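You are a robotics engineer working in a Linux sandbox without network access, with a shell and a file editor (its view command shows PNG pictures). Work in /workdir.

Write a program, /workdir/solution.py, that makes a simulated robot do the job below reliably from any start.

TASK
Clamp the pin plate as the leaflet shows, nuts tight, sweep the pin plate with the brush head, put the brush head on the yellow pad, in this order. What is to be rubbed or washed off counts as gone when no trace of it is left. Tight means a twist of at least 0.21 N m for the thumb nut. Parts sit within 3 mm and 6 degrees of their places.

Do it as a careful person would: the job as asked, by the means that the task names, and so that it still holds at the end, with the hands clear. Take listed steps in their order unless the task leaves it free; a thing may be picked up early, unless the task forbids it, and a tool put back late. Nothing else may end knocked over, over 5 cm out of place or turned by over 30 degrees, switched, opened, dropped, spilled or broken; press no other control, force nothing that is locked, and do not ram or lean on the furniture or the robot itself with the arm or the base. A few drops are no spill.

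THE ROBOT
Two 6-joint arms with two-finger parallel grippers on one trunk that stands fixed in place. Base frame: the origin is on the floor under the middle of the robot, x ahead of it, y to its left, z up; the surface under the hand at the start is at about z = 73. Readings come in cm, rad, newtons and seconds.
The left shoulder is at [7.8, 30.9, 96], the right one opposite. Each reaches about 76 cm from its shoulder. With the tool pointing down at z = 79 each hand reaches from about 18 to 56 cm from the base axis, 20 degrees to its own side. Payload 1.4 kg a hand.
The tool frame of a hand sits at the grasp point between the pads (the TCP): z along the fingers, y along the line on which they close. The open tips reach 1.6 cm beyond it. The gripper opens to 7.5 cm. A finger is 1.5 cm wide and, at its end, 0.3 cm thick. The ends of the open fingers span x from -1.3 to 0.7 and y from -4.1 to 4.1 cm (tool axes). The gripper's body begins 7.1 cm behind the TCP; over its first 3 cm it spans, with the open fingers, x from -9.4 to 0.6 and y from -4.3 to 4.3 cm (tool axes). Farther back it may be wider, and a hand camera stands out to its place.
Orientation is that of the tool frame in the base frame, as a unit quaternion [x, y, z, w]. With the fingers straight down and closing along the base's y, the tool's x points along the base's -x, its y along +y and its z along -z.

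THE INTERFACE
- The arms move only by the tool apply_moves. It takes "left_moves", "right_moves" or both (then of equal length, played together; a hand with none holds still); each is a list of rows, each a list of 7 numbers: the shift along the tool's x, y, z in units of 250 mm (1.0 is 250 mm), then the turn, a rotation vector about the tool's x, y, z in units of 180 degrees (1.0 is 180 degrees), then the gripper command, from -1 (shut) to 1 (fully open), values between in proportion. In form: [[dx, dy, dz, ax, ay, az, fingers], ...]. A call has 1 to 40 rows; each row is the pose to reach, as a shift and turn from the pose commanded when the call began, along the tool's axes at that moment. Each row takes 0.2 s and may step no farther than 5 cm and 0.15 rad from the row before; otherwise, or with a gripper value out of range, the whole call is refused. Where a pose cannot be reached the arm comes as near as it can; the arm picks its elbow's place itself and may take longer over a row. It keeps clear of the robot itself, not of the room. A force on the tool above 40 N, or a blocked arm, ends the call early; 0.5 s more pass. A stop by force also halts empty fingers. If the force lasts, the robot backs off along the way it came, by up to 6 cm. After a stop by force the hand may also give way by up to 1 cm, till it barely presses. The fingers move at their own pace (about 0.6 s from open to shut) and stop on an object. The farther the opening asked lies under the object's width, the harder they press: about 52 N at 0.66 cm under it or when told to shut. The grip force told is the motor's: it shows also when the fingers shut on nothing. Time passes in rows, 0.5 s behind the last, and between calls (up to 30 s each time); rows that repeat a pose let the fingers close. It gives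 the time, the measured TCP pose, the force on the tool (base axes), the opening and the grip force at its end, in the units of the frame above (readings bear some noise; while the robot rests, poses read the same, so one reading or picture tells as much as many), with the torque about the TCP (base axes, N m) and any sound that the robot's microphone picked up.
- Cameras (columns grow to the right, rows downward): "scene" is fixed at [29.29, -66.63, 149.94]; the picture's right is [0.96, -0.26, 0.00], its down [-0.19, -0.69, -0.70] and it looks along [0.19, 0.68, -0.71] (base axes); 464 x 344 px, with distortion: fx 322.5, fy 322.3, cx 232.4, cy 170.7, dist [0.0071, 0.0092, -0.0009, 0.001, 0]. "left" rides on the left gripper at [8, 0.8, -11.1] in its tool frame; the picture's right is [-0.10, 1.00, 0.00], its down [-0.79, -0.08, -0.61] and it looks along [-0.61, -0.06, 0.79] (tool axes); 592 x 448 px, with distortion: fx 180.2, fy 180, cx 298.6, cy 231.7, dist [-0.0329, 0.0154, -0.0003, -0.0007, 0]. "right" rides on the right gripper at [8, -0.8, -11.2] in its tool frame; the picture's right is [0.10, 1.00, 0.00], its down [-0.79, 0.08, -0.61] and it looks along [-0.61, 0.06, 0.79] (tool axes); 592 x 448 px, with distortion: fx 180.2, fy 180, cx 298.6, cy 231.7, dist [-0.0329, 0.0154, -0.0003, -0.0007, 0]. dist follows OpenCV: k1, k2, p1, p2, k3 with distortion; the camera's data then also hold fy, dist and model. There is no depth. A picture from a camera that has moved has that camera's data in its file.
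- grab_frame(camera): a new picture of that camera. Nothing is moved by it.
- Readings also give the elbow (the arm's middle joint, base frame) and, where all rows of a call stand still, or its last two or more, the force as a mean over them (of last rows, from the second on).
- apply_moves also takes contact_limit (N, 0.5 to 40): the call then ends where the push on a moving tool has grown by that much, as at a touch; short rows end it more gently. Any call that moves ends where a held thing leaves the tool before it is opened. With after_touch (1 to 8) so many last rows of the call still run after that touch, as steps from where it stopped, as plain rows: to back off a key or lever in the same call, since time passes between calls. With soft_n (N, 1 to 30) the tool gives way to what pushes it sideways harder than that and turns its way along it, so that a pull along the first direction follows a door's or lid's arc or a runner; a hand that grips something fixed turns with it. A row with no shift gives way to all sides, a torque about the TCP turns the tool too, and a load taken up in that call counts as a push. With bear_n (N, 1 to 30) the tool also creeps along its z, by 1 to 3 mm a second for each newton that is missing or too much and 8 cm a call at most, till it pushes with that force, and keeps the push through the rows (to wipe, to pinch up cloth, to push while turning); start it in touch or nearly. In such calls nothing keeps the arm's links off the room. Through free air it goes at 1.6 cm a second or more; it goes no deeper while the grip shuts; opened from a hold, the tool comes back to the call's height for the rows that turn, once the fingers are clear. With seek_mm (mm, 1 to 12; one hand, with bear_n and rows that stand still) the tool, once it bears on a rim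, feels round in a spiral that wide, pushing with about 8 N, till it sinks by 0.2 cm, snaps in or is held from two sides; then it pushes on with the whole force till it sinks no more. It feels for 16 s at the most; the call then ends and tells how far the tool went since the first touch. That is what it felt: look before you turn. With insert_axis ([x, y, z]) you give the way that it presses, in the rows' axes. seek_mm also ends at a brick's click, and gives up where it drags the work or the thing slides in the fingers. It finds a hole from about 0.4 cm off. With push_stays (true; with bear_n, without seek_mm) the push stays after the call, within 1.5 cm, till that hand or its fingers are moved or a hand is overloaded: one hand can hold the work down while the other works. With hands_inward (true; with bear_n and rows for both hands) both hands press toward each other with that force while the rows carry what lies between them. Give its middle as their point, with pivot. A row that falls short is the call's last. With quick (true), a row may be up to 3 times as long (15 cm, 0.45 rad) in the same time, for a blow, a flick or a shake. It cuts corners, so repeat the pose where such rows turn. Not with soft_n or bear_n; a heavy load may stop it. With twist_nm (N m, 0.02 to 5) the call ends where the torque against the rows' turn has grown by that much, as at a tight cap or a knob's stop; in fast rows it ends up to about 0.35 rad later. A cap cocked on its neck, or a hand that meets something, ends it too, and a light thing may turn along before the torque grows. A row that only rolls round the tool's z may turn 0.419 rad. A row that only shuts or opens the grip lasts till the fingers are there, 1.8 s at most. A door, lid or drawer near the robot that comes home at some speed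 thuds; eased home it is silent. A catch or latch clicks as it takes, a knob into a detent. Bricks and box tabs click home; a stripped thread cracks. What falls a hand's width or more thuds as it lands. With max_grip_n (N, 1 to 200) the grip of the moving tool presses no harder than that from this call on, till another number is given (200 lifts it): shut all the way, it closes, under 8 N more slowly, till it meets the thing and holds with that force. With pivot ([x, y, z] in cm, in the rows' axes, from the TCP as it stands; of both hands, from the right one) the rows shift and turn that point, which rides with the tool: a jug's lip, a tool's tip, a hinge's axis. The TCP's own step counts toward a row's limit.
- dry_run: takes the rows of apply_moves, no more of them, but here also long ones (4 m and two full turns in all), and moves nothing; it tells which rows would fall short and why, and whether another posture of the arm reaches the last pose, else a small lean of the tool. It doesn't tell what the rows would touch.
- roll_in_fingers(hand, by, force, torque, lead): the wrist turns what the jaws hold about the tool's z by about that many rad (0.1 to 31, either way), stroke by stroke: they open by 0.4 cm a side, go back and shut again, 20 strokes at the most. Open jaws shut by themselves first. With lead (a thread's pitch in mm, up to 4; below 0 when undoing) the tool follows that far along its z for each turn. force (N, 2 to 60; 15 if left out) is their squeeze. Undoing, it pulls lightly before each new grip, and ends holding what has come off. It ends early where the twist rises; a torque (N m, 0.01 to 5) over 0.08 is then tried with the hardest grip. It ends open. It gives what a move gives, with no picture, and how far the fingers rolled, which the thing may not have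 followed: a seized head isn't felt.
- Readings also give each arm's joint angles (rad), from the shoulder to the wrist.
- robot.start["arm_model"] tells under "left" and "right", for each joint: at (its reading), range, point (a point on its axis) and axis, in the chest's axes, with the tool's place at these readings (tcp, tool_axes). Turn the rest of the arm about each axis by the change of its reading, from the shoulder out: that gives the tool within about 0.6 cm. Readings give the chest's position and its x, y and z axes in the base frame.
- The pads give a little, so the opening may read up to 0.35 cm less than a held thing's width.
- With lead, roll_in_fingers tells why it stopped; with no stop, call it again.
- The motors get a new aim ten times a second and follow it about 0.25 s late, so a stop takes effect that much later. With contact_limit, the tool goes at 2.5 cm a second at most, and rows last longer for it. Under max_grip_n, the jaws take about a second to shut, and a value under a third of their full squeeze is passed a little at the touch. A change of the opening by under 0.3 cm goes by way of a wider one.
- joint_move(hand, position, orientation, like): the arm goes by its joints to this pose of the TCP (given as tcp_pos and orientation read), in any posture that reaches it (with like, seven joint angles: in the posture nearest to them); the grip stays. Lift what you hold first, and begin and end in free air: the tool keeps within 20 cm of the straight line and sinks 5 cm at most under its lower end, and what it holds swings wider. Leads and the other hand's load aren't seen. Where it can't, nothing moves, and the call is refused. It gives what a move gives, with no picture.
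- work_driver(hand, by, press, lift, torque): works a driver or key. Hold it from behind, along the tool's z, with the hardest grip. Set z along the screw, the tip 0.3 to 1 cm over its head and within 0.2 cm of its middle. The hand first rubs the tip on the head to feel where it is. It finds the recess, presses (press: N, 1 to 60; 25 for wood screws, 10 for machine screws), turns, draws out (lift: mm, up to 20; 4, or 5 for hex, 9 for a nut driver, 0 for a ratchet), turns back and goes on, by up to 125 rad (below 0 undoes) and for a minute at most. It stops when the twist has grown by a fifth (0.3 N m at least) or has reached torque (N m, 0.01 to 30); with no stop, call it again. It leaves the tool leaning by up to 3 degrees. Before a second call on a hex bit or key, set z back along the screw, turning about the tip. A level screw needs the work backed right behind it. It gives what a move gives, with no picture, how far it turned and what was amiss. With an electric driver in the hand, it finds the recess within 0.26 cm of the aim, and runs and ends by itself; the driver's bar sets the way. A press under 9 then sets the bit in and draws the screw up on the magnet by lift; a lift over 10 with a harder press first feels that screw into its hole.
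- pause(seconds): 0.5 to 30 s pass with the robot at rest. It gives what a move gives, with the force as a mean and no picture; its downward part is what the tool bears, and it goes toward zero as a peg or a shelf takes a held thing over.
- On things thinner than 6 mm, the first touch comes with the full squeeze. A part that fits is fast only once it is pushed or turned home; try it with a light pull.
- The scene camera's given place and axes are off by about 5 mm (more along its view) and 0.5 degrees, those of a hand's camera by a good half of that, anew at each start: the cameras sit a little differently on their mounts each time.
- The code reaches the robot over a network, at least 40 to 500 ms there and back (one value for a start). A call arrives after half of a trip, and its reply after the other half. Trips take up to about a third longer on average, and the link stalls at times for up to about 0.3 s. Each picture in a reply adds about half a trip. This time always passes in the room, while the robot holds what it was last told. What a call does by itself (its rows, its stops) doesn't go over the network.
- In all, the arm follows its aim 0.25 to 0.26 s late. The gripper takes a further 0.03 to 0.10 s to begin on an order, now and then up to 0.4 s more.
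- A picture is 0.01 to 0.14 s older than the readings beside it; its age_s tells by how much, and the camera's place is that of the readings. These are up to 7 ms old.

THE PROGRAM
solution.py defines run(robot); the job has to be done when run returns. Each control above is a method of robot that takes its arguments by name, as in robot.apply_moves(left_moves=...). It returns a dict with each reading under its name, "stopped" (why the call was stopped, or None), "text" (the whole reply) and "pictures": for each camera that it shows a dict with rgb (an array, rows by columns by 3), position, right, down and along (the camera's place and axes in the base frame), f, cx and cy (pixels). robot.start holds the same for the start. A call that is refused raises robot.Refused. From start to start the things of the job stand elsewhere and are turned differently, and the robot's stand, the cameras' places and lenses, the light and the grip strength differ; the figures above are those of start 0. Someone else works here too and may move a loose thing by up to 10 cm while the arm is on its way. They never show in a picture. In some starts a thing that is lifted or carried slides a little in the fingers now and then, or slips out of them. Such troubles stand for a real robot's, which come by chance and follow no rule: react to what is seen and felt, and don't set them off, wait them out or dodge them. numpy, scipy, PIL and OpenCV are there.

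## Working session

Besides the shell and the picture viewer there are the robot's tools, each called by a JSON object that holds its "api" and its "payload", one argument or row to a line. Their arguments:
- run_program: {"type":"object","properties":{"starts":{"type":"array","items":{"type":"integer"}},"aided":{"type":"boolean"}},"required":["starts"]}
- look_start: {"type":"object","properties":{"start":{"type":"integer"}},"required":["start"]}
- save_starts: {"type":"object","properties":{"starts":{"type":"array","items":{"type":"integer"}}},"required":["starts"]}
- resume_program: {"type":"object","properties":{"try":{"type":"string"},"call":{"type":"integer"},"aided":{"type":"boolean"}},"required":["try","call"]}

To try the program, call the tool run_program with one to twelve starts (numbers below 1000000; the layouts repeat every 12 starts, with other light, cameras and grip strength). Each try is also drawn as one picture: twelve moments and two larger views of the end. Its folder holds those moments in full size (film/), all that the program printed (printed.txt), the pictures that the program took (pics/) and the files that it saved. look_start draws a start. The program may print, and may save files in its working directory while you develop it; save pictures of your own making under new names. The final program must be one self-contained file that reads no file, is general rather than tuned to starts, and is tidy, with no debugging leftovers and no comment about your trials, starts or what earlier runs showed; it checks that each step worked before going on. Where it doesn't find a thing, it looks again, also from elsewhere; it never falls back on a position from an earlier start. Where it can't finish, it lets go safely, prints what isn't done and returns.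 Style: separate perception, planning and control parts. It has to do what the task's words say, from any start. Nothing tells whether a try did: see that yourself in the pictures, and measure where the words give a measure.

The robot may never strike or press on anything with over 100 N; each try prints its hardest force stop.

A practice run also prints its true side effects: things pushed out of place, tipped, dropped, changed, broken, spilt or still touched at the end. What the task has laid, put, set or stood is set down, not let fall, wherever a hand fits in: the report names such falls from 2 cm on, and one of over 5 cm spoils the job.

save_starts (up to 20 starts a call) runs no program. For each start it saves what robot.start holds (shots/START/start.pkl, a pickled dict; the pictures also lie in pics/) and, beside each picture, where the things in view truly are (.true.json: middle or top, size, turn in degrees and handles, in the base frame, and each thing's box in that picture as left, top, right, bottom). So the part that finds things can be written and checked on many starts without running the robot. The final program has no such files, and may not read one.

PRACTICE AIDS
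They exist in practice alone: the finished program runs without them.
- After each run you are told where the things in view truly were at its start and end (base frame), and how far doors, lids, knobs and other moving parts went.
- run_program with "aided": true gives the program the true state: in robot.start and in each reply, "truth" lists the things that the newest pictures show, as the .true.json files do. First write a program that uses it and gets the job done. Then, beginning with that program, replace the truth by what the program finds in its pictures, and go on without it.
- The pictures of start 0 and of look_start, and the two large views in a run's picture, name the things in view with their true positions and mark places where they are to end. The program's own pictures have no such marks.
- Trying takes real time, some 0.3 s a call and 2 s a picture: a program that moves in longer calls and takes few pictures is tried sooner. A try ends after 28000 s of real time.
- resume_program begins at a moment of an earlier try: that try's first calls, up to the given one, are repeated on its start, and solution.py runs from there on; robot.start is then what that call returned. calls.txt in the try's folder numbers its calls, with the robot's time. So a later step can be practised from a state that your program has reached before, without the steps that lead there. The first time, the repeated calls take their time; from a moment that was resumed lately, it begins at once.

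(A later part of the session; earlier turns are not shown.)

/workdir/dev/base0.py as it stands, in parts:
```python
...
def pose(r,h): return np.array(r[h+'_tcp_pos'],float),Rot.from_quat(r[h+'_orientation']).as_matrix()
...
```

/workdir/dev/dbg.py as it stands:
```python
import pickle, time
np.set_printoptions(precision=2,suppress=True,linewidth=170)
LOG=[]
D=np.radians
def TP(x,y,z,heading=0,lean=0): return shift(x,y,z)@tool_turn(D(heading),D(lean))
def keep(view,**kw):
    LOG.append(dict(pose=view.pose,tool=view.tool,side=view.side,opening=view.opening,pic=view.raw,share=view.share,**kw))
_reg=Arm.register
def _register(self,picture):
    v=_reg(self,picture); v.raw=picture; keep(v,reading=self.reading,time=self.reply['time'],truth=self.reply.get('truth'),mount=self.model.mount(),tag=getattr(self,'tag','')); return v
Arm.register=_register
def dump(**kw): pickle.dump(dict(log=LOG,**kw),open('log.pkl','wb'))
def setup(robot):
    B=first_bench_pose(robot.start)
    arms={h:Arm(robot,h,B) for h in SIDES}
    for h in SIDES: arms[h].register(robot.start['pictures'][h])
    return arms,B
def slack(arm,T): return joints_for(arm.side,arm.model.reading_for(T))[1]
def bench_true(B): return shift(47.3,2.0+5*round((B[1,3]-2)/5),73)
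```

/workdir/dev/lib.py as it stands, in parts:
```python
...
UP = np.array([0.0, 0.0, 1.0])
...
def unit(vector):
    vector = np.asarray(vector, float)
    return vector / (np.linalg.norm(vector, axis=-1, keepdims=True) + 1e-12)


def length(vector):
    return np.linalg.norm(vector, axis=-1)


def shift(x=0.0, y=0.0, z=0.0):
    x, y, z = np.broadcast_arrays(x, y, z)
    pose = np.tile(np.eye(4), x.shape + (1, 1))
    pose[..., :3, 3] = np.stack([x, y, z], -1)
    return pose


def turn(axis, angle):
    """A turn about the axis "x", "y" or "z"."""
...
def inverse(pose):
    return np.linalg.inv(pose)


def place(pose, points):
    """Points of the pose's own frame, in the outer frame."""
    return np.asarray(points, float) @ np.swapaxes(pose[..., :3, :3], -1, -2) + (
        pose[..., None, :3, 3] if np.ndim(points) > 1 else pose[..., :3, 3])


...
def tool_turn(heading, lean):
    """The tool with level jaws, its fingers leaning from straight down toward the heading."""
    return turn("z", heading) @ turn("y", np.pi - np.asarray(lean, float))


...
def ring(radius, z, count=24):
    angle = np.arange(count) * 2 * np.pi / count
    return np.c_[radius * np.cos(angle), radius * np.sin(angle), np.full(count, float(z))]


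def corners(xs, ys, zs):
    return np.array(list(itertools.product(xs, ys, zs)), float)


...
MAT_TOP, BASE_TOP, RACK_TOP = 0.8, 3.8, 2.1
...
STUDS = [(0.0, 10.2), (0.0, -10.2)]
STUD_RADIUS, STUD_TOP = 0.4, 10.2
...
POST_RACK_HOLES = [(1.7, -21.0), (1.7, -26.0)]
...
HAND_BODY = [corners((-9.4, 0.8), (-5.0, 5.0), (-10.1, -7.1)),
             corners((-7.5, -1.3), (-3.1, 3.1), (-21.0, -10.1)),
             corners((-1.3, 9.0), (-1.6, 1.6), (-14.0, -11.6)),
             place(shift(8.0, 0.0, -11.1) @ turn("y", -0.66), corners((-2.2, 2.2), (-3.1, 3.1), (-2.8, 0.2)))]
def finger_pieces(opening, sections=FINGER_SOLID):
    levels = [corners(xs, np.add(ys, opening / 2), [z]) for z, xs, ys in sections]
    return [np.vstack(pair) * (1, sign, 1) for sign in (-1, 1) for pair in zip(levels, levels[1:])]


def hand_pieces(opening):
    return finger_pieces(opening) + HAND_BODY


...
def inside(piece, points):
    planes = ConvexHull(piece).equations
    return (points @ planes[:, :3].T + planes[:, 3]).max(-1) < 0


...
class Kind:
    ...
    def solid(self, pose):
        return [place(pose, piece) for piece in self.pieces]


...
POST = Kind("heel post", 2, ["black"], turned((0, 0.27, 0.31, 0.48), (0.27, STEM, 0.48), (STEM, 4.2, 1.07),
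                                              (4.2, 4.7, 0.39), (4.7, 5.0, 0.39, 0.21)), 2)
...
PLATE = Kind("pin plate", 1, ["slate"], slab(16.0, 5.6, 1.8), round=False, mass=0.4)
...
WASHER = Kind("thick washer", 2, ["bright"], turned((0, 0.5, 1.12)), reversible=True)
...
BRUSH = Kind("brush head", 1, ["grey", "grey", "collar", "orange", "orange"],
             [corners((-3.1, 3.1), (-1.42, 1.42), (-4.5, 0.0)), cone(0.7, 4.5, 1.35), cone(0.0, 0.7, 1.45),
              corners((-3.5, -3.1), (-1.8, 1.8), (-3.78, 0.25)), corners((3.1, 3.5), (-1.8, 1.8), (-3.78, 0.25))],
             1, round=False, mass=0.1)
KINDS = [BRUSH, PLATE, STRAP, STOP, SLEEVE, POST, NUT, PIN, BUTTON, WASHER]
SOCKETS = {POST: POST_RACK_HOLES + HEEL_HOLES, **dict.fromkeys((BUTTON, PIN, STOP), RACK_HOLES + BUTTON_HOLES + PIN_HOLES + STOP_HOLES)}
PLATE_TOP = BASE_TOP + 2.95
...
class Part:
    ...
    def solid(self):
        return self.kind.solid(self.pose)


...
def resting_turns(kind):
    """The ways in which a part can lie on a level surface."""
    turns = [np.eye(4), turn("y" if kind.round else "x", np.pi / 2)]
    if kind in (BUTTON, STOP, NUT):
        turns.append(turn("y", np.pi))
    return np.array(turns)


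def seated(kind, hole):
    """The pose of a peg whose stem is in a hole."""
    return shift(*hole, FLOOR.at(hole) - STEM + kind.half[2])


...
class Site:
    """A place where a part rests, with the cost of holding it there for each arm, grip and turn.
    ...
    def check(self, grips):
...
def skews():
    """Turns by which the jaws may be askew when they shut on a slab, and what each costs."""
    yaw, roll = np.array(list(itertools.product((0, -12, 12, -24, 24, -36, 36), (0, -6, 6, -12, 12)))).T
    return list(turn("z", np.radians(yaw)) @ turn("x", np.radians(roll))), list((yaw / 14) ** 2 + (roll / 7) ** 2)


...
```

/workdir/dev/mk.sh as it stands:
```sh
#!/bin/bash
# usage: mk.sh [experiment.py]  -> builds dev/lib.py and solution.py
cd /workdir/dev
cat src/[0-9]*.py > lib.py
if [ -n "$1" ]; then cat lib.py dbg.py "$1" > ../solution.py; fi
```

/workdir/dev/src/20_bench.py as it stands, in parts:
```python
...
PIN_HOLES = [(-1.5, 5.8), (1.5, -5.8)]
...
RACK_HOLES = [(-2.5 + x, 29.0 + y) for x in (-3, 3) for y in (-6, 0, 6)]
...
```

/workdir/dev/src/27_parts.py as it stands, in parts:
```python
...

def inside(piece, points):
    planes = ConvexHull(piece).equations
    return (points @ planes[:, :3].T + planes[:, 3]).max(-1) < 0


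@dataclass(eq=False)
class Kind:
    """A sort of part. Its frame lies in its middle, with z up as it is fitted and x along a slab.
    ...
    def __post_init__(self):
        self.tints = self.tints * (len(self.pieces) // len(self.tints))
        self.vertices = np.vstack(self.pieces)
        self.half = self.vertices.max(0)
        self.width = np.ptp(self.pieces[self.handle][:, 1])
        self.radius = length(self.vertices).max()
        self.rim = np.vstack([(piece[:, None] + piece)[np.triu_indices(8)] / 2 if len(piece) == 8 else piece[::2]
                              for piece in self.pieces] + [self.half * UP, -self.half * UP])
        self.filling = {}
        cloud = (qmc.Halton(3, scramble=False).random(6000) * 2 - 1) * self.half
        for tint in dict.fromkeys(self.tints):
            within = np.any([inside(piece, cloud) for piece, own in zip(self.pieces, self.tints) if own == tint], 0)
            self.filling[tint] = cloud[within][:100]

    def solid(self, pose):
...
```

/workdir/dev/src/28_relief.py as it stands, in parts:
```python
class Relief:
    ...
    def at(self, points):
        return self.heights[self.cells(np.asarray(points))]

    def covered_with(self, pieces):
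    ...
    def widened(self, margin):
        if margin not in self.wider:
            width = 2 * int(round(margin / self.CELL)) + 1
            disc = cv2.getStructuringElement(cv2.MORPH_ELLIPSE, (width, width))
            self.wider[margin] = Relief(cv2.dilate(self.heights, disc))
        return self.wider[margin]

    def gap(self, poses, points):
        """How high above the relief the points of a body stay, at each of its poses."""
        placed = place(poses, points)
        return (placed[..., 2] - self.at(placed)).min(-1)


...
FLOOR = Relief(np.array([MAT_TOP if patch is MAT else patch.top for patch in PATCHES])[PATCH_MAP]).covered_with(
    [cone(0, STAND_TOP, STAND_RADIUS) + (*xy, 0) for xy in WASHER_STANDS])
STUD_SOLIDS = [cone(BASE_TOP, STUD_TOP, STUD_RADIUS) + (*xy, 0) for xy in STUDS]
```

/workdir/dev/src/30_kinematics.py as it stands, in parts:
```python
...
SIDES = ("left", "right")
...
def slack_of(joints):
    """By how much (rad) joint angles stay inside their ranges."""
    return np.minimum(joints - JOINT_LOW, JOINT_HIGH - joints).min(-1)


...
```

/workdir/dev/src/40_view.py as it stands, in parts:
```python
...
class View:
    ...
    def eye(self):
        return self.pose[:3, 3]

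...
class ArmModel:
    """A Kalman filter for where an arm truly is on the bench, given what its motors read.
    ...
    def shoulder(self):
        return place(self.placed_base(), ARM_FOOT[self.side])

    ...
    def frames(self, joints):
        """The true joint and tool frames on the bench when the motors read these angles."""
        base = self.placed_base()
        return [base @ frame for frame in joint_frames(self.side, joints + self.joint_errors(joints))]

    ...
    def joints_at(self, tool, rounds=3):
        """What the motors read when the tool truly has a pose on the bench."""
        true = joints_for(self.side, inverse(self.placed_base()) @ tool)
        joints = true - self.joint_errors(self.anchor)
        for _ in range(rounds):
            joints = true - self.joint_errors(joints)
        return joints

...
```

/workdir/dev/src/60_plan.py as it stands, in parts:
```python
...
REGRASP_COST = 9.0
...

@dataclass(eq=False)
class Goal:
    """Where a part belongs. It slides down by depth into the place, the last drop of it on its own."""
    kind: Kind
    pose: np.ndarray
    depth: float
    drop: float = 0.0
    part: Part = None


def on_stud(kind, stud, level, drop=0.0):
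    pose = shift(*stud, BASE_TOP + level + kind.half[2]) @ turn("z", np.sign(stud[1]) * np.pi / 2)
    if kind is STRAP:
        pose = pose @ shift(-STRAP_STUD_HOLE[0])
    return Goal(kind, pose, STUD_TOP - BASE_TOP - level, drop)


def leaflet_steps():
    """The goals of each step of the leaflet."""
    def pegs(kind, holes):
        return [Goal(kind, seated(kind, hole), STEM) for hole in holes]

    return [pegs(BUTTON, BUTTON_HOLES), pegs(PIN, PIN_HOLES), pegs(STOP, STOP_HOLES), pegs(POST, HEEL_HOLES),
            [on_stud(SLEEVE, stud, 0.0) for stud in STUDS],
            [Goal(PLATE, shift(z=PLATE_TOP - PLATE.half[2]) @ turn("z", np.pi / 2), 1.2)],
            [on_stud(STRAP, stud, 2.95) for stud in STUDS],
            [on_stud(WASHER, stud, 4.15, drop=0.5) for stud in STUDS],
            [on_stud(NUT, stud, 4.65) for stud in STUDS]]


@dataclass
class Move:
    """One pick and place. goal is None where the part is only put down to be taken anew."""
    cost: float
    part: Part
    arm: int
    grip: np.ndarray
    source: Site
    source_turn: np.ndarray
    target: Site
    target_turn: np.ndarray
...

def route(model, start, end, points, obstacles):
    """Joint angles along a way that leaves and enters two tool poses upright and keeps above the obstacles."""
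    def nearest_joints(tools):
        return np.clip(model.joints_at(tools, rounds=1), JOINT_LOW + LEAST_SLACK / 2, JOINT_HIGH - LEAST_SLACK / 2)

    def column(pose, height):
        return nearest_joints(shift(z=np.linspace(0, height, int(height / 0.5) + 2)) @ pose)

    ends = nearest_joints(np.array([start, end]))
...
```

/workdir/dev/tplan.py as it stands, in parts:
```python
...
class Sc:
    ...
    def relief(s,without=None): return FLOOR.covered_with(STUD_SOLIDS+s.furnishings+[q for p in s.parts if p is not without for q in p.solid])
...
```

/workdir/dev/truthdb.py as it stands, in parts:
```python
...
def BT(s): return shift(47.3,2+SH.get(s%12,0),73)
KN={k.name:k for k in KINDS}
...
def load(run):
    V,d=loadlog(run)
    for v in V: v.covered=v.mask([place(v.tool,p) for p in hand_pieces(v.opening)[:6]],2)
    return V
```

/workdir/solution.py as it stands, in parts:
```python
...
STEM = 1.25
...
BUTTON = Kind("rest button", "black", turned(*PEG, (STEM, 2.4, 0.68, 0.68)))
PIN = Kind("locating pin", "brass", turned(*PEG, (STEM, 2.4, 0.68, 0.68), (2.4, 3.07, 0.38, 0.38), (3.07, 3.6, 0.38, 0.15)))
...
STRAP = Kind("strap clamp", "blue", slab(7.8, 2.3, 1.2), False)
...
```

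```bash
cd /workdir/dev; export OMP_NUM_THREADS=1; (timeout 560 python tplan.py 0 1 2 3 4 > a.txt 2>&1 &  timeout 560 python tplan.py 5 6 7 8 10 11 > b.txt 2>&1; wait); cat a.txt b.txt
```

```text
== L 0
   NO PLAN strap clamp [(array([ 19.06, -24.47,   0.6 ]), array([-0.,  0.,  1.]))] 1.1s
== L 1
buffer sleeve right   8.4 [  8.8 -43.5   1.1] lean 21 hd  104 pit -16 jaw -12  -> [  0.  -10.2   5.1] lean 60 hd  -15 pit  60 jaw   0  0.4s
strap clamp   right  25.0 [ 19.4 -27.4   0.6] lean 24 hd -118 pit -24 jaw   3 skew -> [-13.   -4.    1.4] lean 25 hd  120 pit -25 jaw   0 STOP 1.5s
   NO PLAN brush head [(array([18.61, -0.5 ,  3.55]), array([0.87, 0.08, 0.49]))] 0.6s
== L 2
heel post     right  17.8 [  4.1 -32.1   1.9] lean 18 hd  -81 pit  10 jaw  15  -> [-15.  -38.    1.9] lean 10 hd   -0 pit  10 jaw   0 STOP 6.0s
buffer sleeve right  17.7 [  3.1 -36.    1.7] lean  0 hd   47 pit  -0 jaw  -0  -> [-15.    2.    1.7] lean  0 hd   60 pit   0 jaw   0 STOP 11.0s
strap clamp   right   7.7 [ -4.2 -22.4   1.4] lean 35 hd   90 pit  35 jaw   0  -> [ 0.  10.8  7.4] lean 35 hd   90 pit  35 jaw   0  0.1s
   NO PLAN brush head [(array([20.17,  7.62,  1.63]), array([ 0.9 ,  0.44, -0.07]))] 0.6s
== L 3
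   NO PLAN rest button [(array([19.05, 20.7 ,  0.68]), array([-0.99, -0.15,  0.  ])), (array([-2.98, 45.41,  1.2 ]), array([-0.,  0., -1.]))] 3.8s
== L 4
strap clamp   right   7.4 [ -4.2 -35.1   1.4] lean 40 hd  -90 pit  40 jaw  -0  -> [ 0.  10.8  7.4] lean 40 hd   90 pit  40 jaw   0  0.1s
== L 5
   NO PLAN locating pin [(array([ 4.9 , 27.28,  1.48]), array([1.  , 0.07, 0.  ]))] 1.8s
heel post     right  15.6 [  2.8 -31.2   1.9] lean  0 hd   87 pit   0 jaw   0  -> [-15.    2.    1.9] lean  0 hd   60 pit   0 jaw   0 STOP 4.9s
   NO PLAN strap clamp [(array([ 16.64, -36.27,   0.66]), array([ 0.13, -0.02,  0.99]))] 1.2s
== L 6
stop pin      left   19.7 [17.2 27.1  0.9] lean 25 hd   -1 pit  25 jaw  -0  -> [-15.   32.    1.7] lean 25 hd   60 pit  25 jaw   0 STOP 3.5s
strap clamp   right  14.5 [  3.4 -41.7   1.4] lean  0 hd  -21 pit   0 jaw  -0  -> [-13.   -4.    1.4] lean  0 hd   -0 pit   0 jaw   0 STOP 1.7s
== L 7
   NO PLAN strap clamp [(array([ 14.05, -13.17,   0.93]), array([0.5 , 0.  , 0.87]))] 1.1s
== L 8
   NO PLAN rest button [(array([18.68, 15.75,  1.2 ]), array([ 0., -0.,  1.]))] 2.0s
== L 10
heel post     right  10.4 [  1.4 -31.    1.9] lean 33 hd  -93 pit -29 jaw  15  -> [ 0.  13.4  5. ] lean 60 hd   -0 pit  60 jaw   0  0.2s
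strap clamp   right   7.4 [ -4.2 -35.1   1.4] lean 40 hd  -90 pit  40 jaw  -0  -> [ 0.  10.8  7.4] lean 40 hd   90 pit  40 jaw   0  0.1s
== L 11
   NO PLAN locating pin [(array([ 5.19, 33.66,  1.48]), array([ 1.  , -0.09,  0.  ]))] 1.7s
strap clamp   right   7.4 [ -4.2 -35.1   1.4] lean 40 hd  -90 pit  40 jaw  -0  -> [ 0.  10.8  7.4] lean 40 hd   90 pit  40 jaw   0  0.1s
```

```bash
cd /workdir/dev; export OMP_NUM_THREADS=1; cat > t.py <<'EOF'
from tplan import *
def pit(g): return np.round(np.degrees(np.arctan2(g[:,0,2]*g[:,1,1]-g[:,1,2]*g[:,0,1],-g[:,2,2]))).astype(int)
for L,kind,xy in[(8,BUTTON,(18.7,15.7)),(3,BUTTON,(19,20.7)),(3,BUTTON,(-3,45.4)),(5,PIN,(4.9,27.3)),(11,PIN,(5.2,33.7)),(0,STRAP,(19,-24.5)),(5,STRAP,(16.6,-36.3)),(7,STRAP,(14,-13)),(1,BRUSH,(18.6,-.5)),(2,BRUSH,(20,7.6))]:
    sc=Sc(L);M=[ArmModel(h,BT(L)) for h in SIDES]
    for m in M: m.anchor=np.array([0,.8,1.2,1,0,0])
    p=min([p for p in sc.parts if p.kind is kind],key=lambda p:length(p.pose[:2,3]-xy));ob=sc.relief(p)
    s=Site(kind,p.pose,0,ob,M,skews=skews() if kind is STRAP else None);n0=np.isfinite(s.least).any(0);s.check(np.flatnonzero(n0));n1=np.isfinite(s.least).any(0)
    P=pit(s.grips)
    print(L,kind.name,p.pose[:3,3],'x',p.pose[:3,0],'z',p.pose[:3,2],'dist',[length((m.shoulder()-p.pose[:3,3])[:2]).round(1) for m in M],'leaf',sc.furnishings[0][[0,1],:2].round(1).tolist(),'\n   reach',sorted(set(P[n0].tolist())),'\n   clear',sorted(set(P[n1].tolist())))
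    print('   near',[(q.kind.name,(q.pose[:3,3]-p.pose[:3,3]).round(1).tolist()) for q in sc.parts if q is not p and length(q.pose[:3,3]-p.pose[:3,3])<9])
    if kind in(PIN,BUTTON):
        for hole in PIN_HOLES+RACK_HOLES[:2]:
            s=Site(kind,seated(kind,hole),STEM,ob,M);n0=np.isfinite(s.least).any(0);s.check(np.flatnonzero(n0));n1=np.isfinite(s.least).any(0);print('      hole',hole,P[n0].min(),P[n0].max(),P[n1].min(),P[n1].max())
EOF
python t.py
```

```text
8 rest button [18.68 15.75  1.2 ] x [0.3  0.96 0.  ] z [ 0. -0.  1.] dist [np.float64(64.0), np.float64(70.9)] leaf [[23.2, -15.4], [24.7, 27.6]] 
   reach [35, 40, 45, 50] 
   clear [40]
   near [('stop pin', [-7.5, -4.4, 1.5])]
      hole (-1.5, 5.8) -50 40 -45 40
      hole (1.5, -5.8) -50 40 -45 40
      hole (-5.5, 23.0) -50 40 -45 40
      hole (-5.5, 29.0) -50 40 -45 40
3 rest button [19.05 20.7   0.68] x [-0.  0. -1.] z [-0.99 -0.15  0.  ] dist [np.float64(61.6), np.float64(76.9)] leaf [[29.2, -11.9], [24.0, 30.8]] 
   reach [-60, -55] 
   clear [-60, -55]
   near []
      hole (-1.5, 5.8) -50 40 -45 40
      hole (1.5, -5.8) -50 40 -45 40
      hole (-5.5, 23.0) -50 40 -45 40
      hole (-5.5, 29.0) -50 40 -45 40
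3 rest button [-2.98 45.41  1.2 ] x [-0.42 -0.91 -0.  ] z [-0.  0. -1.] dist [np.float64(40.3), np.float64(81.9)] leaf [[29.2, -11.9], [24.0, 30.8]] 
   reach [-180, -175, -170, 165, 170, 175] 
   clear [-180, -175, -170, 165, 170, 175]
   near []
      hole (-1.5, 5.8) -50 40 -45 40
      hole (1.5, -5.8) -50 40 -45 40
      hole (-5.5, 23.0) -50 40 -45 40
      hole (-5.5, 29.0) -50 40 -45 40
5 locating pin [ 4.9  27.28  1.48] x [ 0.  0. -1.] z [1.   0.07 0.  ] dist [np.float64(46.2), np.float64(75.2)] leaf [[21.7, -16.7], [26.2, 26.0]] 
   reach [85, 90, 95, 100, 105, 110, 115, 120, 125, 130, 135, 140] 
   clear [85, 90, 95, 100, 105, 110, 115, 120, 125, 130, 135, 140]
   near []
      hole (-1.5, 5.8) -50 40 -45 40
      hole (1.5, -5.8) -50 40 -45 40
      hole (-5.5, 23.0) -50 40 -45 40
      hole (-5.5, 29.0) -50 40 -45 40
11 locating pin [ 5.19 33.66  1.48] x [ 0. -0. -1.] z [ 1.   -0.09  0.  ] dist [np.float64(46.8), np.float64(80.5)] leaf [[27.7, -16.1], [25.5, 26.8]] 
   reach [85, 90, 95, 100, 105, 110, 115, 120, 125, 130, 135, 140] 
   clear [85, 90, 95, 100, 105, 110, 115, 120, 125, 130, 135, 140]
   near [('stop pin', [-1.2, -4.4, 1.3])]
      hole (-1.5, 5.8) -50 40 -45 40
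      hole (1.5, -5.8) -50 40 -45 40
      hole (-5.5, 23.0) -50 40 -45 40
      hole (-5.5, 29.0) -50 40 -40 40
0 strap clamp [ 19.06 -24.47   0.6 ] x [-0.17 -0.99 -0.  ] z [-0.  0.  1.] dist [np.float64(80.0), np.float64(60.8)] leaf [[29.2, -18.5], [21.7, 23.9]] 
   reach [30, 35, 40] 
   clear []
   near []
5 strap clamp [ 16.64 -36.27   0.66] x [-0.03 -1.   -0.02] z [ 0.13 -0.02  0.99] dist [np.float64(86.5), np.float64(58.1)] leaf [[21.7, -16.7], [26.2, 26.0]] 
   reach [-145, -140, -135, -130, -40, -35, -30, -25, -20, -15, -10, 35, 40, 45, 50, 55, 140, 145, 150, 155, 160, 170] 
   clear []
   near [('buffer sleeve', [-5.7, -1.0, 1.6])]
7 strap clamp [ 14.05 -13.17   0.93] x [-0.01 -1.    0.01] z [0.5  0.   0.87] dist [np.float64(72.1), np.float64(57.1)] leaf [[22.8, -16.5], [25.1, 26.5]] 
   reach [-130, -125, -120, -115, 50, 55, 60, 65] 
   clear []
   near [('heel post', [4.7, -0.2, 1.6])]
1 brush head [18.61 -0.5   3.55] x [-0.11  0.99  0.04] z [0.87 0.08 0.49] dist [np.float64(66.3), np.float64(67.7)] leaf [[21.7, -20.6], [20.9, 22.4]] 
   reach [100, 105] 
   clear []
   near [('buffer sleeve', [-1.3, -6.7, -2.2])]
2 brush head [20.17  7.62  1.63] x [-0.44  0.9   0.04] z [ 0.9   0.44 -0.07] dist [np.float64(64.8), np.float64(73.1)] leaf [[25.1, -12.8], [24.3, 30.2]] 
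   reach [] 
   clear []
   near []
```

```bash
cd /workdir/dev; cat > src/55_grips.py <<'EOF'
# --------------------------------------------------------------------------------------
# Planning: ways to hold a part, and what it costs to use them at a place.
# --------------------------------------------------------------------------------------

PINCH = np.array([0.0, 0.0, 0.95])
PAD_EDGES = ConvexHull([(-0.59, 1.57), (0.59, 1.57), (0.33, -0.6), (-2.3, -0.6)]).equations
JAW_PLAY = 1.1
LEAST_SLACK = 0.05


def surface_points(piece, spacing):
    """Points all over a piece that is given by eight corners."""
    cube = piece.reshape(2, 2, 2, 3)
    counts = [int(np.ceil(length(np.diff(cube, axis=axis)).max() / spacing)) + 1 for axis in range(3)]
    weights = [np.linspace((1, 0), (0, 1), count) for count in counts]
    outer = np.ones(counts, bool)
    outer[1:-1, 1:-1, 1:-1] = False
    return np.einsum("ia,jb,kc,abcd->ijkd", *weights, cube)[outer]


@functools.cache
def hand_points(opening):
    """Points on the fingertips, on the rest of the fingers, and on the hand's body."""
    fingers = finger_pieces(opening)
    return [np.vstack([surface_points(piece, spacing) for piece in pieces])
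            for pieces, spacing in ((fingers[::2], 0.4), (fingers[1::2], 0.8), (HAND_BODY, 1.6))]


def handles_of(kind):
    """Where a part can be held: frames whose y the jaws shut along, width, and the face's half sizes."""
    piece = kind.pieces[kind.handle]
    middle, half = shift(*piece.mean(0)), np.ptp(piece, axis=0) / 2
    if kind.round:
        return [(middle[None], kind.width, (0.0, half[2]))]
    sides = turn("z", [0, np.pi])
    if kind is not BRUSH:
        return [(sides, kind.width, half[::2])]
    shoulders = np.concatenate([shift(x, 0, -2.125) @ turn("x", np.pi / 2) @ sides for x in (-2.3, 2.3)])
    return [(middle @ turn("z", np.arange(12) * np.pi / 6), kind.width, (0.0, half[2])), (shoulders, 4.75, (0.8, 1.42))]


def grips_on(kind, frames, width, half):
    """Tool poses in a part's frame that hold it by a handle, with their costs and the width."""
    offsets = np.linspace(-1, 1, 5) * {PLATE: 0.7, STRAP: 2.4, BRUSH: 0.3}.get(kind, 0.45)
    heights = np.linspace(-1, 1, 11 if kind.round else 7) * (half[1] + 0.3)
    offset, height, pitch = corners(offsets, heights, np.radians(np.arange(-180, 180, 5))).T
    tools = shift(offset, 0, height) @ tool_turn(0, pitch) @ shift(*-PINCH)
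    face = corners(np.linspace(-half[0], half[0], int(half[0] / 0.08) + 1), [0], np.arange(0.025 - half[1], half[1], 0.05))
    within = -(place(inverse(tools), face)[..., ::2] @ PAD_EDGES[:, :2].T + PAD_EDGES[:, 2]).max(-1)
    contact = np.clip(within / 0.25, 0, 1).sum(1)
    contact = np.minimum(contact / min(contact.max(), 300 if half[0] else 36 if kind is BRUSH else 26), 1)
    costs = 4 * (1 - contact) + np.abs(offset) * (0.25 if kind is STRAP else 1.0) + 0.3 * np.abs(height) * (kind is BRUSH)
    tools = (frames[:, None] @ tools[contact > 0.36]).reshape(-1, 4, 4)
    costs = np.tile(costs[contact > 0.36], len(frames))
    if not kind.round:
        tips, shanks, body = hand_points(width + 0.3)
        points = place(tools, np.vstack([tips[::3], shanks[::3], body]))
        near = (np.abs(points) < kind.half + 0.1).all(-1)
        near[near] = np.any([inside(piece, points[near]) for piece in kind.pieces], 0)
        tools, costs = tools[~near.any(1)], costs[~near.any(1)]
    return tools, costs, np.full(len(tools), width)


@functools.cache
def grips_for(kind):
    return [np.concatenate(column) for column in zip(*[grips_on(kind, *handle) for handle in handles_of(kind)])]


def symmetries(kind):
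    """The turns that leave a part as it was."""
    turns = turn("z", np.arange(24) * np.pi / 12 if kind.round else [0] if kind is STRAP else [0, np.pi])
    return np.concatenate([turns, turn("x", np.pi) @ turns]) if kind.reversible else turns


def reach_costs(model, tools, rise):
    """What it costs an arm to take up tool poses and to move straight up from them."""
    costs = np.zeros(len(tools))
    for height in (0.0, rise):
        joints = model.joints_at(shift(z=height) @ tools, rounds=0)
        slack = slack_of(joints)
        costs += np.where(slack > LEAST_SLACK, 1.2 * np.maximum(1 - slack / 0.3, 0) ** 2 + 0.08 * joints[:, 5] ** 2, np.inf)
    return costs


def crowding_costs(tools, obstacles, width, opening):
    """What it costs to have the hand, shut to a width or open, at tool poses among obstacles."""
    tips, shanks, body = hand_points(opening)
    tips = np.vstack([tips, hand_points(width)[0]])
    tests = [(body, 1.0, 0.3, np.inf), (tips, 0.125, 0.1, np.inf), (shanks, 0.375, 0.15, np.inf),
             (tips, 0.25, 0.2, 1.5), (tips, 0.5, 0.2, 1.0), (tips, 0.875, 0.3, 0.5),
             (shanks, 0.875, 0.6, 1.0), (body, 1.5, 1.0, 1.0)]
    costs = np.zeros(len(tools))
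    for points, margin, headroom, price in tests:
        live = np.flatnonzero(np.isfinite(costs))
        costs[live[obstacles.widened(margin).gap(tools[live], points) < headroom]] += price
    return costs


class Site:
    """A place where a part rests, with the cost of holding it there for each arm and grip.

    depth is how far the part slides straight down into the place. The costs leave out what
    stands around until check has been called for a grip.
    """

    def __init__(self, kind, pose, depth, obstacles, models, price=0.0):
        self.kind, self.pose, self.depth, self.obstacles = kind, pose, depth, obstacles
        self.poses = pose @ symmetries(kind)
        self.grips, grip_costs, self.widths = grips_for(kind)
        self.checked = np.zeros(len(self.grips), bool)

        downward = -self.grips[:, :3, 2] @ self.poses[:, 2, :3].T
        grip, posed = np.nonzero(downward > 0.45)
        clear = FLOOR.gap(self.poses[posed] @ self.grips[grip], np.vstack(hand_pieces(kind.width + JAW_PLAY))) > 0.1
        self.grip, self.posed = grip[clear], posed[clear]
        tools = self.poses[self.posed] @ self.grips[self.grip]
        self.options = (price + grip_costs[self.grip] / 2 + 3 * (1 + tools[:, 2, 2])
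                        + [reach_costs(model, tools, depth + 1.5) for model in models])
        self.sum_up()

    def sum_up(self):
        live = np.isfinite(self.options).any(0)
        self.options, self.grip, self.posed = self.options[:, live], self.grip[live], self.posed[live]
        self.costs = np.full((len(self.options), len(self.grips)), np.inf, np.float32)
        for costs, options in zip(self.costs, self.options):
            np.minimum.at(costs, self.grip, options)

    def check(self, grips):
        fresh = np.isin(self.grip, grips) & ~self.checked[self.grip]
        self.checked[grips] = True
        if fresh.any():
            itself = NOTHING.covered_with(self.kind.solid(self.pose)).widened(0.25)
            for width in np.unique(self.widths):
                rows = np.flatnonzero(fresh & (self.widths[self.grip] == width))
                tools = self.poses[self.posed[rows]] @ self.grips[self.grip[rows]]
                touching = itself.gap(tools, np.vstack(hand_points(width + JAW_PLAY))) < 0.1
                self.options[:, rows] += np.where(touching, np.inf, crowding_costs(tools, self.obstacles, width, width + JAW_PLAY))
            self.sum_up()

    def best_pose(self, arm, grip):
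        """Which of the part's equal poses suits a grip best."""
        return self.poses[self.posed[np.where(self.grip == grip, self.options[arm], np.inf).argmin()]]


EOF
sed -i 's/^STUD_SOLIDS = /NOTHING = Relief(np.full(PATCH_MAP.shape, -20.0))\nSTUD_SOLIDS = /' src/28_relief.py
python - <<'EOF'
s=open('src/60_plan.py').read()
a=s.index('@dataclass\nclass Move');b=s.index('def route(')
s=s[:a]+'''@dataclass
class Move:
    """One pick and place. goal is None where the part is only put down to be taken anew."""
    cost: float
    part: Part
    arm: int
    grip: np.ndarray
    width: float
    start: np.ndarray
    end: np.ndarray
    target: Site
    goal: Goal = None


@dataclass
class Shove:
    """Tool poses along which the shut fingers turn a part where it lies, and where it will end."""
    cost: float
    part: Part
    arm: int
    tools: np.ndarray
    end: np.ndarray


def cheapest_chain(source, stops, targets):
    """The cheapest sites from a source to a target, by way of two stops at most, with their cost."""
    def links(these, those):
        costs = np.array([site.costs.ravel() for site in those])
        usable = [np.isfinite(site.costs.ravel()) for site in these]
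        return np.array([(site.costs.ravel()[use] + costs[:, use]).min(1, initial=np.inf) for site, use in zip(these, usable)])

    direct = links([source], targets)[0]
    best = (direct.min(), [source, targets[direct.argmin()]])
    if stops:
        there, onward = links([source], stops)[0] + REGRASP_COST, links(stops, targets)
        ends, onward = onward.argmin(1), onward.min(1)
        k = (there + onward).argmin()
        best = min(best, (there[k] + onward[k], [source, stops[k], targets[ends[k]]]), key=first)
        if best[0] > there.min() + REGRASP_COST + onward.min():
            near, far = np.flatnonzero(np.isfinite(there)), np.flatnonzero(np.isfinite(onward))
            totals = there[near, None] + links([stops[j] for j in far], [stops[i] for i in near]).T + onward[far]
            i, j = np.unravel_index(totals.argmin(), totals.shape)
            chain = [source, stops[near[i]], stops[far[j]], targets[ends[far[j]]]]
            best = min(best, (totals[i, j] + REGRASP_COST, chain), key=first)
    return best


def first_move(part, source, stops, targets):
    """The first move of the cheapest chain whose grips are all clear of what stands around."""
    while targets:
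        cost, chain = cheapest_chain(source, stops, targets)
        if not np.isfinite(cost):
            break
        settled = True
        for start, end in zip(chain, chain[1:]):
            order = np.argsort((start.costs + end.costs).min(0))
            if not (start.checked & end.checked)[order[0]]:
                settled = False
                start.check(order[:120])
                end.check(order[:120])
        if settled:
            target = chain[1]
            arm, grip = np.unravel_index((source.costs + target.costs).argmin(), source.costs.shape)
            return Move(cost, part, arm, source.grips[grip], source.widths[grip],
                        source.best_pose(arm, grip), target.best_pose(arm, grip), target)
    return None


def lying_at(pose, kind):
    """The pose brought down onto the floor."""
    return shift(z=-FLOOR.gap(pose, kind.rim)) @ pose


def free_spots(obstacles, radius, level, count):
    """Places at a level with room around them, spread out from the table's front edge on."""
    spots = corners(np.arange(-15.0, 11, 1.5), np.arange(-39.0, 40, 1.5), [0])
    around = spots[:, None] + np.vstack([ring(r, 0, 40) for r in np.arange(0.1, radius + 0.4, 0.4)])
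    spots = spots[np.abs(obstacles.at(around) - level).max(1) < 0.05]
    chosen = []
    while len(spots) and len(chosen) < count:
        chosen.append(spots[0])
        spots = spots[length(spots - spots[0]) > 8.5]
    return chosen


def stopping_sites(kind, obstacles, models):
    """Places where a part can be put down in order to take it in another way."""
    holes = POST_RACK_HOLES if kind is POST else RACK_HOLES if kind in SOCKETS else []
    sites = [Site(kind, seated(kind, hole), STEM, obstacles, models, price=1.0)
             for hole in holes if obstacles.widened(1.5).at(hole) < RACK_TOP + 0.05]
    spots = free_spots(obstacles, kind.radius + 0.7, MAT_TOP, 10)
    if kind in (BUTTON, PIN):
        spots += free_spots(obstacles, kind.radius + 0.5, BASE_TOP, 3)
    rests = [] if kind in SOCKETS else [np.eye(4)]
    rests += [] if kind in (PLATE, STRAP, WASHER) else [resting_turns(kind)[1]]
    for spot, rest in itertools.product(spots, rests):
        upright = rest[2, 2] > 0.5
        for heading in np.arange(1 if upright and kind.round else 12) * np.pi / 6:
            pose = lying_at(shift(*spot) @ turn("z", heading) @ rest, kind)
            sites.append(Site(kind, pose, 0.0, obstacles, models, price=0.0 if upright else 1.0))
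    return sites


def resting_depth(kind, pose):
    """How far a part has to be drawn up to come free of a hole or a stud."""
    if length(pose[:2, 3] - STUDS).min() < 1:
        return max(STUD_TOP - pose[2, 3] + kind.half[2], 0.0)
    return float(np.clip(-FLOOR.gap(pose, kind.rim), 0, STEM))


class Planner:
    """Finds the next thing to do toward getting a part to a goal."""

    def __init__(self, scene, models):
        self.scene, self.models = scene, models

    def next_action(self, parts, goals):
        def cheapest(plan):
            return min(filter(None, map(plan, parts)), key=lambda action: action.cost, default=None)

        move = cheapest(lambda part: self.move(part, goals, regrasp=False))
        if move and move.cost < REGRASP_COST + 3:
            return move
        return cheapest(lambda part: self.move(part, goals)) or cheapest(self.clearing) or cheapest(self.shove)

    def source(self, part, obstacles):
        return Site(part.kind, part.pose, resting_depth(part.kind, part.pose), obstacles, self.models)

    def move(self, part, goals, regrasp=True):
        kind, obstacles = part.kind, self.scene.relief(part)
        targets = {Site(kind, shift(z=goal.drop) @ goal.pose, goal.depth - goal.drop, obstacles, self.models): goal
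                   for goal in goals}
        stops = stopping_sites(kind, obstacles, self.models) if regrasp else []
        move = first_move(part, self.source(part, obstacles), stops, list(targets))
        if move:
            move.goal = targets.get(move.target)
        return move

    def holding_cost(self, part, obstacles):
        source = self.source(part, obstacles)
        move = first_move(part, source, [], [source])
        return move.cost / 2 if move else np.inf

    def clearing(self, part):
        """A move that takes away a loose part which keeps the hand from this one."""
        if np.isfinite(self.holding_cost(part, self.scene.relief(part))):
            return None
        for other in sorted(self.scene.loose(), key=lambda other: length(other.pose[:3, 3] - part.pose[:3, 3]))[1:6]:
            if np.isfinite(self.holding_cost(part, self.scene.relief(part, other))):
                obstacles = self.scene.relief(other)
                sites = [site for site in stopping_sites(other.kind, obstacles, self.models)
                         if length(site.pose[:3, 3] - part.pose[:3, 3]) > 20]
                move = first_move(other, self.source(other, obstacles), [], sites)
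                if move:
                    return move
        return None

    def shove(self, part):
        """A push near one end of a part that turns it to where the hand can take it."""
        kind, obstacles = part.kind, self.scene.relief(part)
        axis = 2 if kind.round else 0
        along = unit(part.pose[:3, axis] * (1, 1, 0))
        if abs(part.pose[2, axis]) > 0.5:
            return None
        shoves = []
        for end, side, angle in itertools.product((-1, 1), (-1, 1), np.radians((40, 60, 80))):
            push = side * np.cross(UP, along)
            pivot = shift(*(part.pose[:3, 3] - 0.45 * end * kind.half[axis] * along))
            swings = pivot @ turn("z", end * side * np.linspace(0, angle, 12)) @ inverse(pivot)
            swept = place(swings @ part.pose, kind.rim)
            if (obstacles.at(swept) > np.maximum(swept[..., 2] + 0.3, obstacles.at(swept[0]).max() + 0.1)).any():
                continue
            final = swings[-1] @ part.pose
            if kind.reversible and not kind.round:
                final = lying_at(shift(*final[:3, 3]) @ turn("z", np.arctan2(final[1, 0], final[0, 0])), kind)
            holding = self.holding_cost(Part(kind, final), obstacles)
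            touch = part.pose[:3, 3] + end * (kind.half[axis] - 0.9) * along - (kind.half[1] + 0.4) * push
            tips = np.vstack([touch - np.outer([1.0, 0.5], push), place(swings, touch)])
            tips[:, 2] = obstacles.widened(0.75).at(tips) + 0.3
            for arm, model in enumerate(self.models if np.isfinite(holding) else []):
                outward = tips[0] - model.shoulder()
                for lean in np.radians((0, 15, 25, 35, 45)):
                    turned_tool = tool_turn(np.arctan2(outward[1], outward[0]), lean)
                    tip = min(place(turned_tool, finger_pieces(0.0)[0]), key=lambda point: point[2])
                    tools = shift(*(tips - tip).T) @ turned_tool
                    cost = (reach_costs(model, tools, 2.0) + crowding_costs(tools, obstacles, 0.0, 0.0)).max()
                    if np.isfinite(cost) and self.scene.relief().gap(tools[0], np.vstack(hand_points(0.0))) > 0.1:
                        shoves.append(Shove(cost + holding + angle + lean, part, arm, tools, final))
        return min(shoves, key=lambda shove: shove.cost, default=None)


'''+s[b:]
open('src/60_plan.py','w').write(s)
EOF
cat > tplan.py <<'EOF'
from truthdb import *
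class Sc:
    def __init__(s,L):
        s.furnishings,P=pickle.load(open(f'det{L}.pkl','rb'));s.parts=[Part(KN[n],T) for n,T in P]
        if L==5:
            s.parts=[p for p in s.parts if length(p.pose[:2,3]-(-9,50))>4]+[Part(BRUSH,shift(-8.35,48,1.7)@turn('z',np.arctan2(.9,-.43)+np.pi/2)@turn('x',np.pi/2))]
        for p in s.parts:
            if p.kind in(PLATE,STRAP) and p.pose[2,2]<0: p.pose=p.pose@turn('x',np.pi)
    def relief(s,*without): return FLOOR.covered_with(STUD_SOLIDS+s.furnishings+[q for p in s.parts if p not in without for q in p.solid])
    def loose(s): return [p for p in s.parts if not p.fitted]
def desc(T):
    z=T[:3,2];return f'lean{np.degrees(np.arccos(-z[2])):3.0f} hd{np.degrees(np.arctan2(-T[0,1],T[1,1])):5.0f} pit{np.degrees(np.arcsin(-T[2,0])):4.0f} jaw{np.degrees(np.arcsin(T[2,1])):4.0f}'
if __name__=='__main__':
  for L in map(int,sys.argv[1:]):
    sc=Sc(L);M=[ArmModel(h,BT(L)) for h in SIDES];print('== L',L);PL=Planner(sc,M)
    for m in M: m.anchor=np.array([0,.8,1.2,1,0,0])
    steps=leaflet_steps()+[[Goal(BRUSH,shift(0,0,PLATE_TOP+4.5)@turn('z',a),0) for a in(np.pi/2,)]]
    for goals in steps:
        for _ in range(9):
            G=[g for g in goals if g.part is None];P=[p for p in sc.parts if p.kind is goals[0].kind and not p.fitted]
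            if not G or not P: break
            t=time.time();m=PL.next_action(P,G)
            if m is None: print('   NO PLAN',P[0].kind.name,[(p.pose[:3,3],p.pose[:3,2]) for p in P],f'{time.time()-t:.1f}s');[setattr(p,'fitted',True) or setattr(p,'pose',g.pose) for p,g in zip(P,G)];break
            if isinstance(m,Shove): print('SHOVE',SIDES[m.arm],round(m.cost,1),m.part.pose[:3,3],m.end[:3,3],m.end[:3,0],desc(m.tools[0]),m.tools[0,:3,3],m.tools[-1,:3,3],f'{time.time()-t:.1f}s');m.part.pose=m.end;continue
            if m.cost>7 or not m.goal or m.part.pose[2,2]<.9 or len(sys.argv)==2: print(f'{m.part.kind.name:14s}{SIDES[m.arm]:6s}{m.cost:5.1f}',m.part.pose[:3,3].round(1),desc(m.start@m.grip),f'w{m.width:.1f} ->',m.end[:3,3].round(1),desc(m.end@m.grip),'' if m.goal else 'STOP',f'{time.time()-t:.1f}s',flush=True)
            m.part.pose=m.target.pose
            if m.goal: m.goal.part=m.part;m.part.fitted=True;m.part.pose=m.goal.pose
EOF
./mk.sh; export OMP_NUM_THREADS=1; python -c "
from truthdb import *
for k in KINDS:
    t=time.time();g=grips_for(k);print(k.name,len(g[0]),round(time.time()-t,1),end='; ')
import resource;print(resource.getrusage(0).ru_maxrss/1e3)";  (timeout 560 python tplan.py 0 1 2 3 4 8 > a.txt 2>&1 &  timeout 560 python tplan.py 5 6 7 10 11 > b.txt 2>&1; wait); cat a.txt b.txt
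```

```text
== L 5
SHOVE left 1.4 [ 4.9  27.28  1.48] [ 4.75 26.75  1.48] [ 0. -0. -1.] lean  0 hd    2 pit   0 jaw   0 [ 5.01 29.4   2.7 ] [ 5.46 27.07  2.7 ] 9.9s
SHOVE left 1.4 [ 4.75 26.75  1.48] [ 4.9  27.28  1.48] [ 0.  0. -1.] lean  0 hd   -4 pit   0 jaw   0 [ 3.59 24.59  2.7 ] [ 5.22 26.31  2.7 ] 9.3s
SHOVE left 1.4 [ 4.9  27.28  1.48] [ 4.75 26.75  1.48] [ 0. -0. -1.] lean  0 hd    2 pit   0 jaw   0 [ 5.01 29.4   2.7 ] [ 5.46 27.07  2.7 ] 9.1s
SHOVE left 1.4 [ 4.75 26.75  1.48] [ 4.9  27.28  1.48] [ 0.  0. -1.] lean  0 hd   -4 pit   0 jaw   0 [ 3.59 24.59  2.7 ] [ 5.22 26.31  2.7 ] 10.1s
SHOVE left 1.4 [ 4.9  27.28  1.48] [ 4.75 26.75  1.48] [ 0. -0. -1.] lean  0 hd    2 pit   0 jaw   0 [ 5.01 29.4   2.7 ] [ 5.46 27.07  2.7 ] 9.6s
SHOVE left 1.4 [ 4.75 26.75  1.48] [ 4.9  27.28  1.48] [ 0.  0. -1.] lean  0 hd   -4 pit   0 jaw   0 [ 3.59 24.59  2.7 ] [ 5.22 26.31  2.7 ] 9.3s
SHOVE left 1.4 [ 4.9  27.28  1.48] [ 4.75 26.75  1.48] [ 0. -0. -1.] lean  0 hd    2 pit   0 jaw   0 [ 5.01 29.4   2.7 ] [ 5.46 27.07  2.7 ] 9.6s
SHOVE left 1.4 [ 4.75 26.75  1.48] [ 4.9  27.28  1.48] [ 0.  0. -1.] lean  0 hd   -4 pit   0 jaw   0 [ 3.59 24.59  2.7 ] [ 5.22 26.31  2.7 ] 9.3s
heel post     right  13.5 [  2.8 -31.2   1.9] lean  0 hd   87 pit   0 jaw   0 w2.1 -> [-15.    7.5   1.9] lean  0 hd   60 pit   0 jaw   0 STOP 6.3s
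heel post     left    2.2 [-15.    7.5   1.9] lean 40 hd -120 pit -40 jaw   0 w2.1 -> [ 0.  13.4  5. ] lean 50 hd  -45 pit  50 jaw   0  0.4sbash:  3605 Killed                     python -c "
from truthdb import *
for k in KINDS:
    t=time.time();g=grips_for(k);print(k.name,len(g[0]),round(time.time()-t,1),end='; ')
import resource;print(resource.getrusage(0).ru_maxrss/1e3)"
bash:  3608 Killed                     timeout 560 python tplan.py 5 6 7 10 11 > b.txt 2>&1
```

```bash
cd /workdir/dev; python - <<'EOF'
s=open('src/55_grips.py').read()
a=s.index('def grips_on');b=s.index('@functools.cache\ndef grips_for')
s=s[:a]+'''def pad_contact(tool, face):
    """How many points of a part's face lie well within the pads."""
    within = -(place(inverse(tool), face)[:, ::2] @ PAD_EDGES[:, :2].T + PAD_EDGES[:, 2]).max(1)
    return np.clip(within / 0.25, 0, 1).sum()


def keeps_off(kind, tool, width):
    """Whether the hand touches a part nowhere but with its pads."""
    points = place(tool, np.vstack(hand_points(width + 0.3))[::3])
    points = points[(np.abs(points) < kind.half).all(1)]
    return not (len(points) and kind.contains(points).any())


def grips_on(kind, frames, width, half):
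    """Tool poses in a part's frame that hold it by a handle, with their costs and the width."""
    offsets = np.linspace(-1, 1, 5) * {PLATE: 0.7, STRAP: 2.4}.get(kind, 0.45) if kind is not BRUSH else [0.0]
    heights = np.linspace(-1, 1, 11 if kind.round else 7) * (half[1] + 0.3)
    offset, height, pitch = corners(offsets, heights, np.radians(np.arange(-180, 180, 5))).T
    tools = shift(offset, 0, height) @ tool_turn(0, pitch) @ shift(*-PINCH)
    face = corners(np.linspace(-half[0], half[0], int(half[0] / 0.08) + 1), [0], np.arange(0.025 - half[1], half[1], 0.05))
    contact = np.array([pad_contact(tool, face) for tool in tools])
    contact = np.minimum(contact / min(contact.max(), 300 if half[0] else 36 if kind is BRUSH else 26), 1)
    costs = 4 * (1 - contact) + np.abs(offset) * (0.25 if kind is STRAP else 1.0) + 0.3 * np.abs(height) * (kind is BRUSH)
    tools = (frames[:, None] @ tools[contact > 0.36]).reshape(-1, 4, 4)
    usable = [kind.round or keeps_off(kind, tool, width) for tool in tools]
    return tools[usable], np.tile(costs[contact > 0.36], len(frames))[usable], np.full(sum(usable), width)


'''+s[b:]
open('src/55_grips.py','w').write(s)
s=open('src/27_parts.py').read()
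a=s.index('def inside(');b=s.index('@dataclass(eq=False)\nclass Kind')
s=s[:a]+s[b:]
s=s.replace('''        self.filling = {}
''','''        self.planes = [ConvexHull(piece).equations for piece in self.pieces]
''').replace('''        for tint in dict.fromkeys(self.tints):
            within = np.any([inside(piece, cloud) for piece, own in zip(self.pieces, self.tints) if own == tint], 0)
            self.filling[tint] = cloud[within][:100]
''','''        self.filling = {tint: cloud[self.contains(cloud, tint)][:100] for tint in self.tints}

    def contains(self, points, tint=None):
        """Which points lie inside the part, or inside its pieces of one tint."""
        return np.any([(points @ planes[:, :3].T + planes[:, 3]).max(1) < 0
                       for planes, own in zip(self.planes, self.tints) if tint in (None, own)], 0)
''')
open('src/27_parts.py','w').write(s)
EOF
./mk.sh; export OMP_NUM_THREADS=1; cat > t.py <<'EOF'
from tplan import *
import resource
for k in KINDS:
    t=time.time();g=grips_for(k);print(k.name,len(g[0]),round(time.time()-t,1),end='; ')
print(resource.getrusage(0).ru_maxrss/1e3)
def pit(g): return np.round(np.degrees(np.arctan2(g[:,0,2]*g[:,1,1]-g[:,1,2]*g[:,0,1],-g[:,2,2]))).astype(int)
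L=5;kind=PIN;sc=Sc(L);M=[ArmModel(h,BT(L)) for h in SIDES]
for m in M: m.anchor=np.array([0,.8,1.2,1,0,0])
p=min([p for p in sc.parts if p.kind is kind],key=lambda p:length(p.pose[:2,3]-(4.9,27)));ob=sc.relief(p)
G,C,W=grips_for(kind);P=pit(G);pin=place(G,PINCH)
def ok(pose,d):
    s=Site(kind,pose,d,ob,M);s.check(np.arange(len(G)));return np.isfinite(s.costs).any(0)
def show(n,o):
    print(n)
    for q in(-60,-55,-50,-45,-40,-35,35,40,45,50,55,60):
        if (o&(P==q)).any(): print('   ',q,[(round(float(a),2),round(float(b),2)) for a,_,b in pin[o&(P==q)]])
show('hole',ok(seated(kind,PIN_HOLES[0]),STEM)&(np.abs(P)>=40))
for xy in((-15,20),(-6.5,0)):
  o=np.any([ok(lying_at(shift(*xy)@turn('z',h)@turn('y',np.pi/2),kind),0) for h in np.arange(12)*np.pi/6],0);show(xy,o&(np.abs(P)<=55))
EOF
python t.py
```

```text
brush head 3062 0.9; pin plate 3540 0.7; strap clamp 3592 0.3; stop pin 2927 0.1; buffer sleeve 2992 0.1; heel post 3032 0.1; thumb nut 3172 0.1; locating pin 2808 0.1; rest button 2808 0.1; thick washer 3322 0.1; 167.66
hole
    -45 [(-0.45, 0.55), (-0.45, 0.72), (-0.23, 0.55), (-0.23, 0.72), (-0.0, 0.55), (-0.0, 0.72), (0.22, 0.55)]
    -40 [(-0.45, 0.55), (-0.45, 0.72), (-0.23, 0.55), (-0.23, 0.72), (-0.0, 0.55), (-0.0, 0.72), (0.22, 0.55)]
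    40 [(-0.23, 0.55), (-0.0, 0.55), (-0.0, 0.72)]
    45 [(-0.23, 0.55), (-0.0, 0.55), (-0.0, 0.72)]
    50 [(-0.23, 0.55), (-0.0, 0.55), (-0.0, 0.72)]
    55 [(-0.22, 0.55), (-0.22, 0.72), (-0.0, 0.55)]
    60 [(-0.22, 0.55), (-0.22, 0.72), (-0.0, 0.55)]
(-15, 20)
    -55 [(0.45, -0.15), (0.45, 0.02), (0.45, 0.2)]
    45 [(-0.45, -0.85), (-0.45, -0.68), (-0.45, -0.5), (-0.45, -0.33), (-0.45, -0.15), (-0.45, 0.02), (-0.45, 0.2), (-0.45, 0.37)]
    50 [(-0.45, -0.85), (-0.45, -0.68), (-0.45, -0.5), (-0.45, -0.33), (-0.45, -0.15), (-0.45, 0.02), (-0.45, 0.2), (-0.45, 0.37)]
    55 [(-0.45, -0.85), (-0.45, -0.68), (-0.45, -0.5), (-0.45, -0.33), (-0.45, -0.15), (-0.45, 0.02), (-0.45, 0.2), (-0.45, 0.37)]
(-6.5, 0)
    -55 [(0.45, -0.15), (0.45, 0.02), (0.45, 0.2)]
    40 [(-0.45, -0.85), (-0.45, -0.68), (-0.45, -0.5), (-0.45, -0.33), (-0.45, -0.15), (-0.45, 0.02), (-0.45, 0.2), (-0.45, 0.37)]
    45 [(-0.45, -0.85), (-0.45, -0.68), (-0.45, -0.5), (-0.45, -0.33), (-0.45, -0.15), (-0.45, 0.02), (-0.45, 0.2), (-0.45, 0.37)]
    50 [(-0.45, -0.85), (-0.45, -0.68), (-0.45, -0.5), (-0.45, -0.33), (-0.45, -0.15), (-0.45, 0.02), (-0.45, 0.2), (-0.45, 0.37)]
    55 [(-0.45, -0.85), (-0.45, -0.68), (-0.45, -0.5), (-0.45, -0.33), (-0.45, -0.15), (-0.45, 0.02), (-0.45, 0.2), (-0.45, 0.37)]
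```

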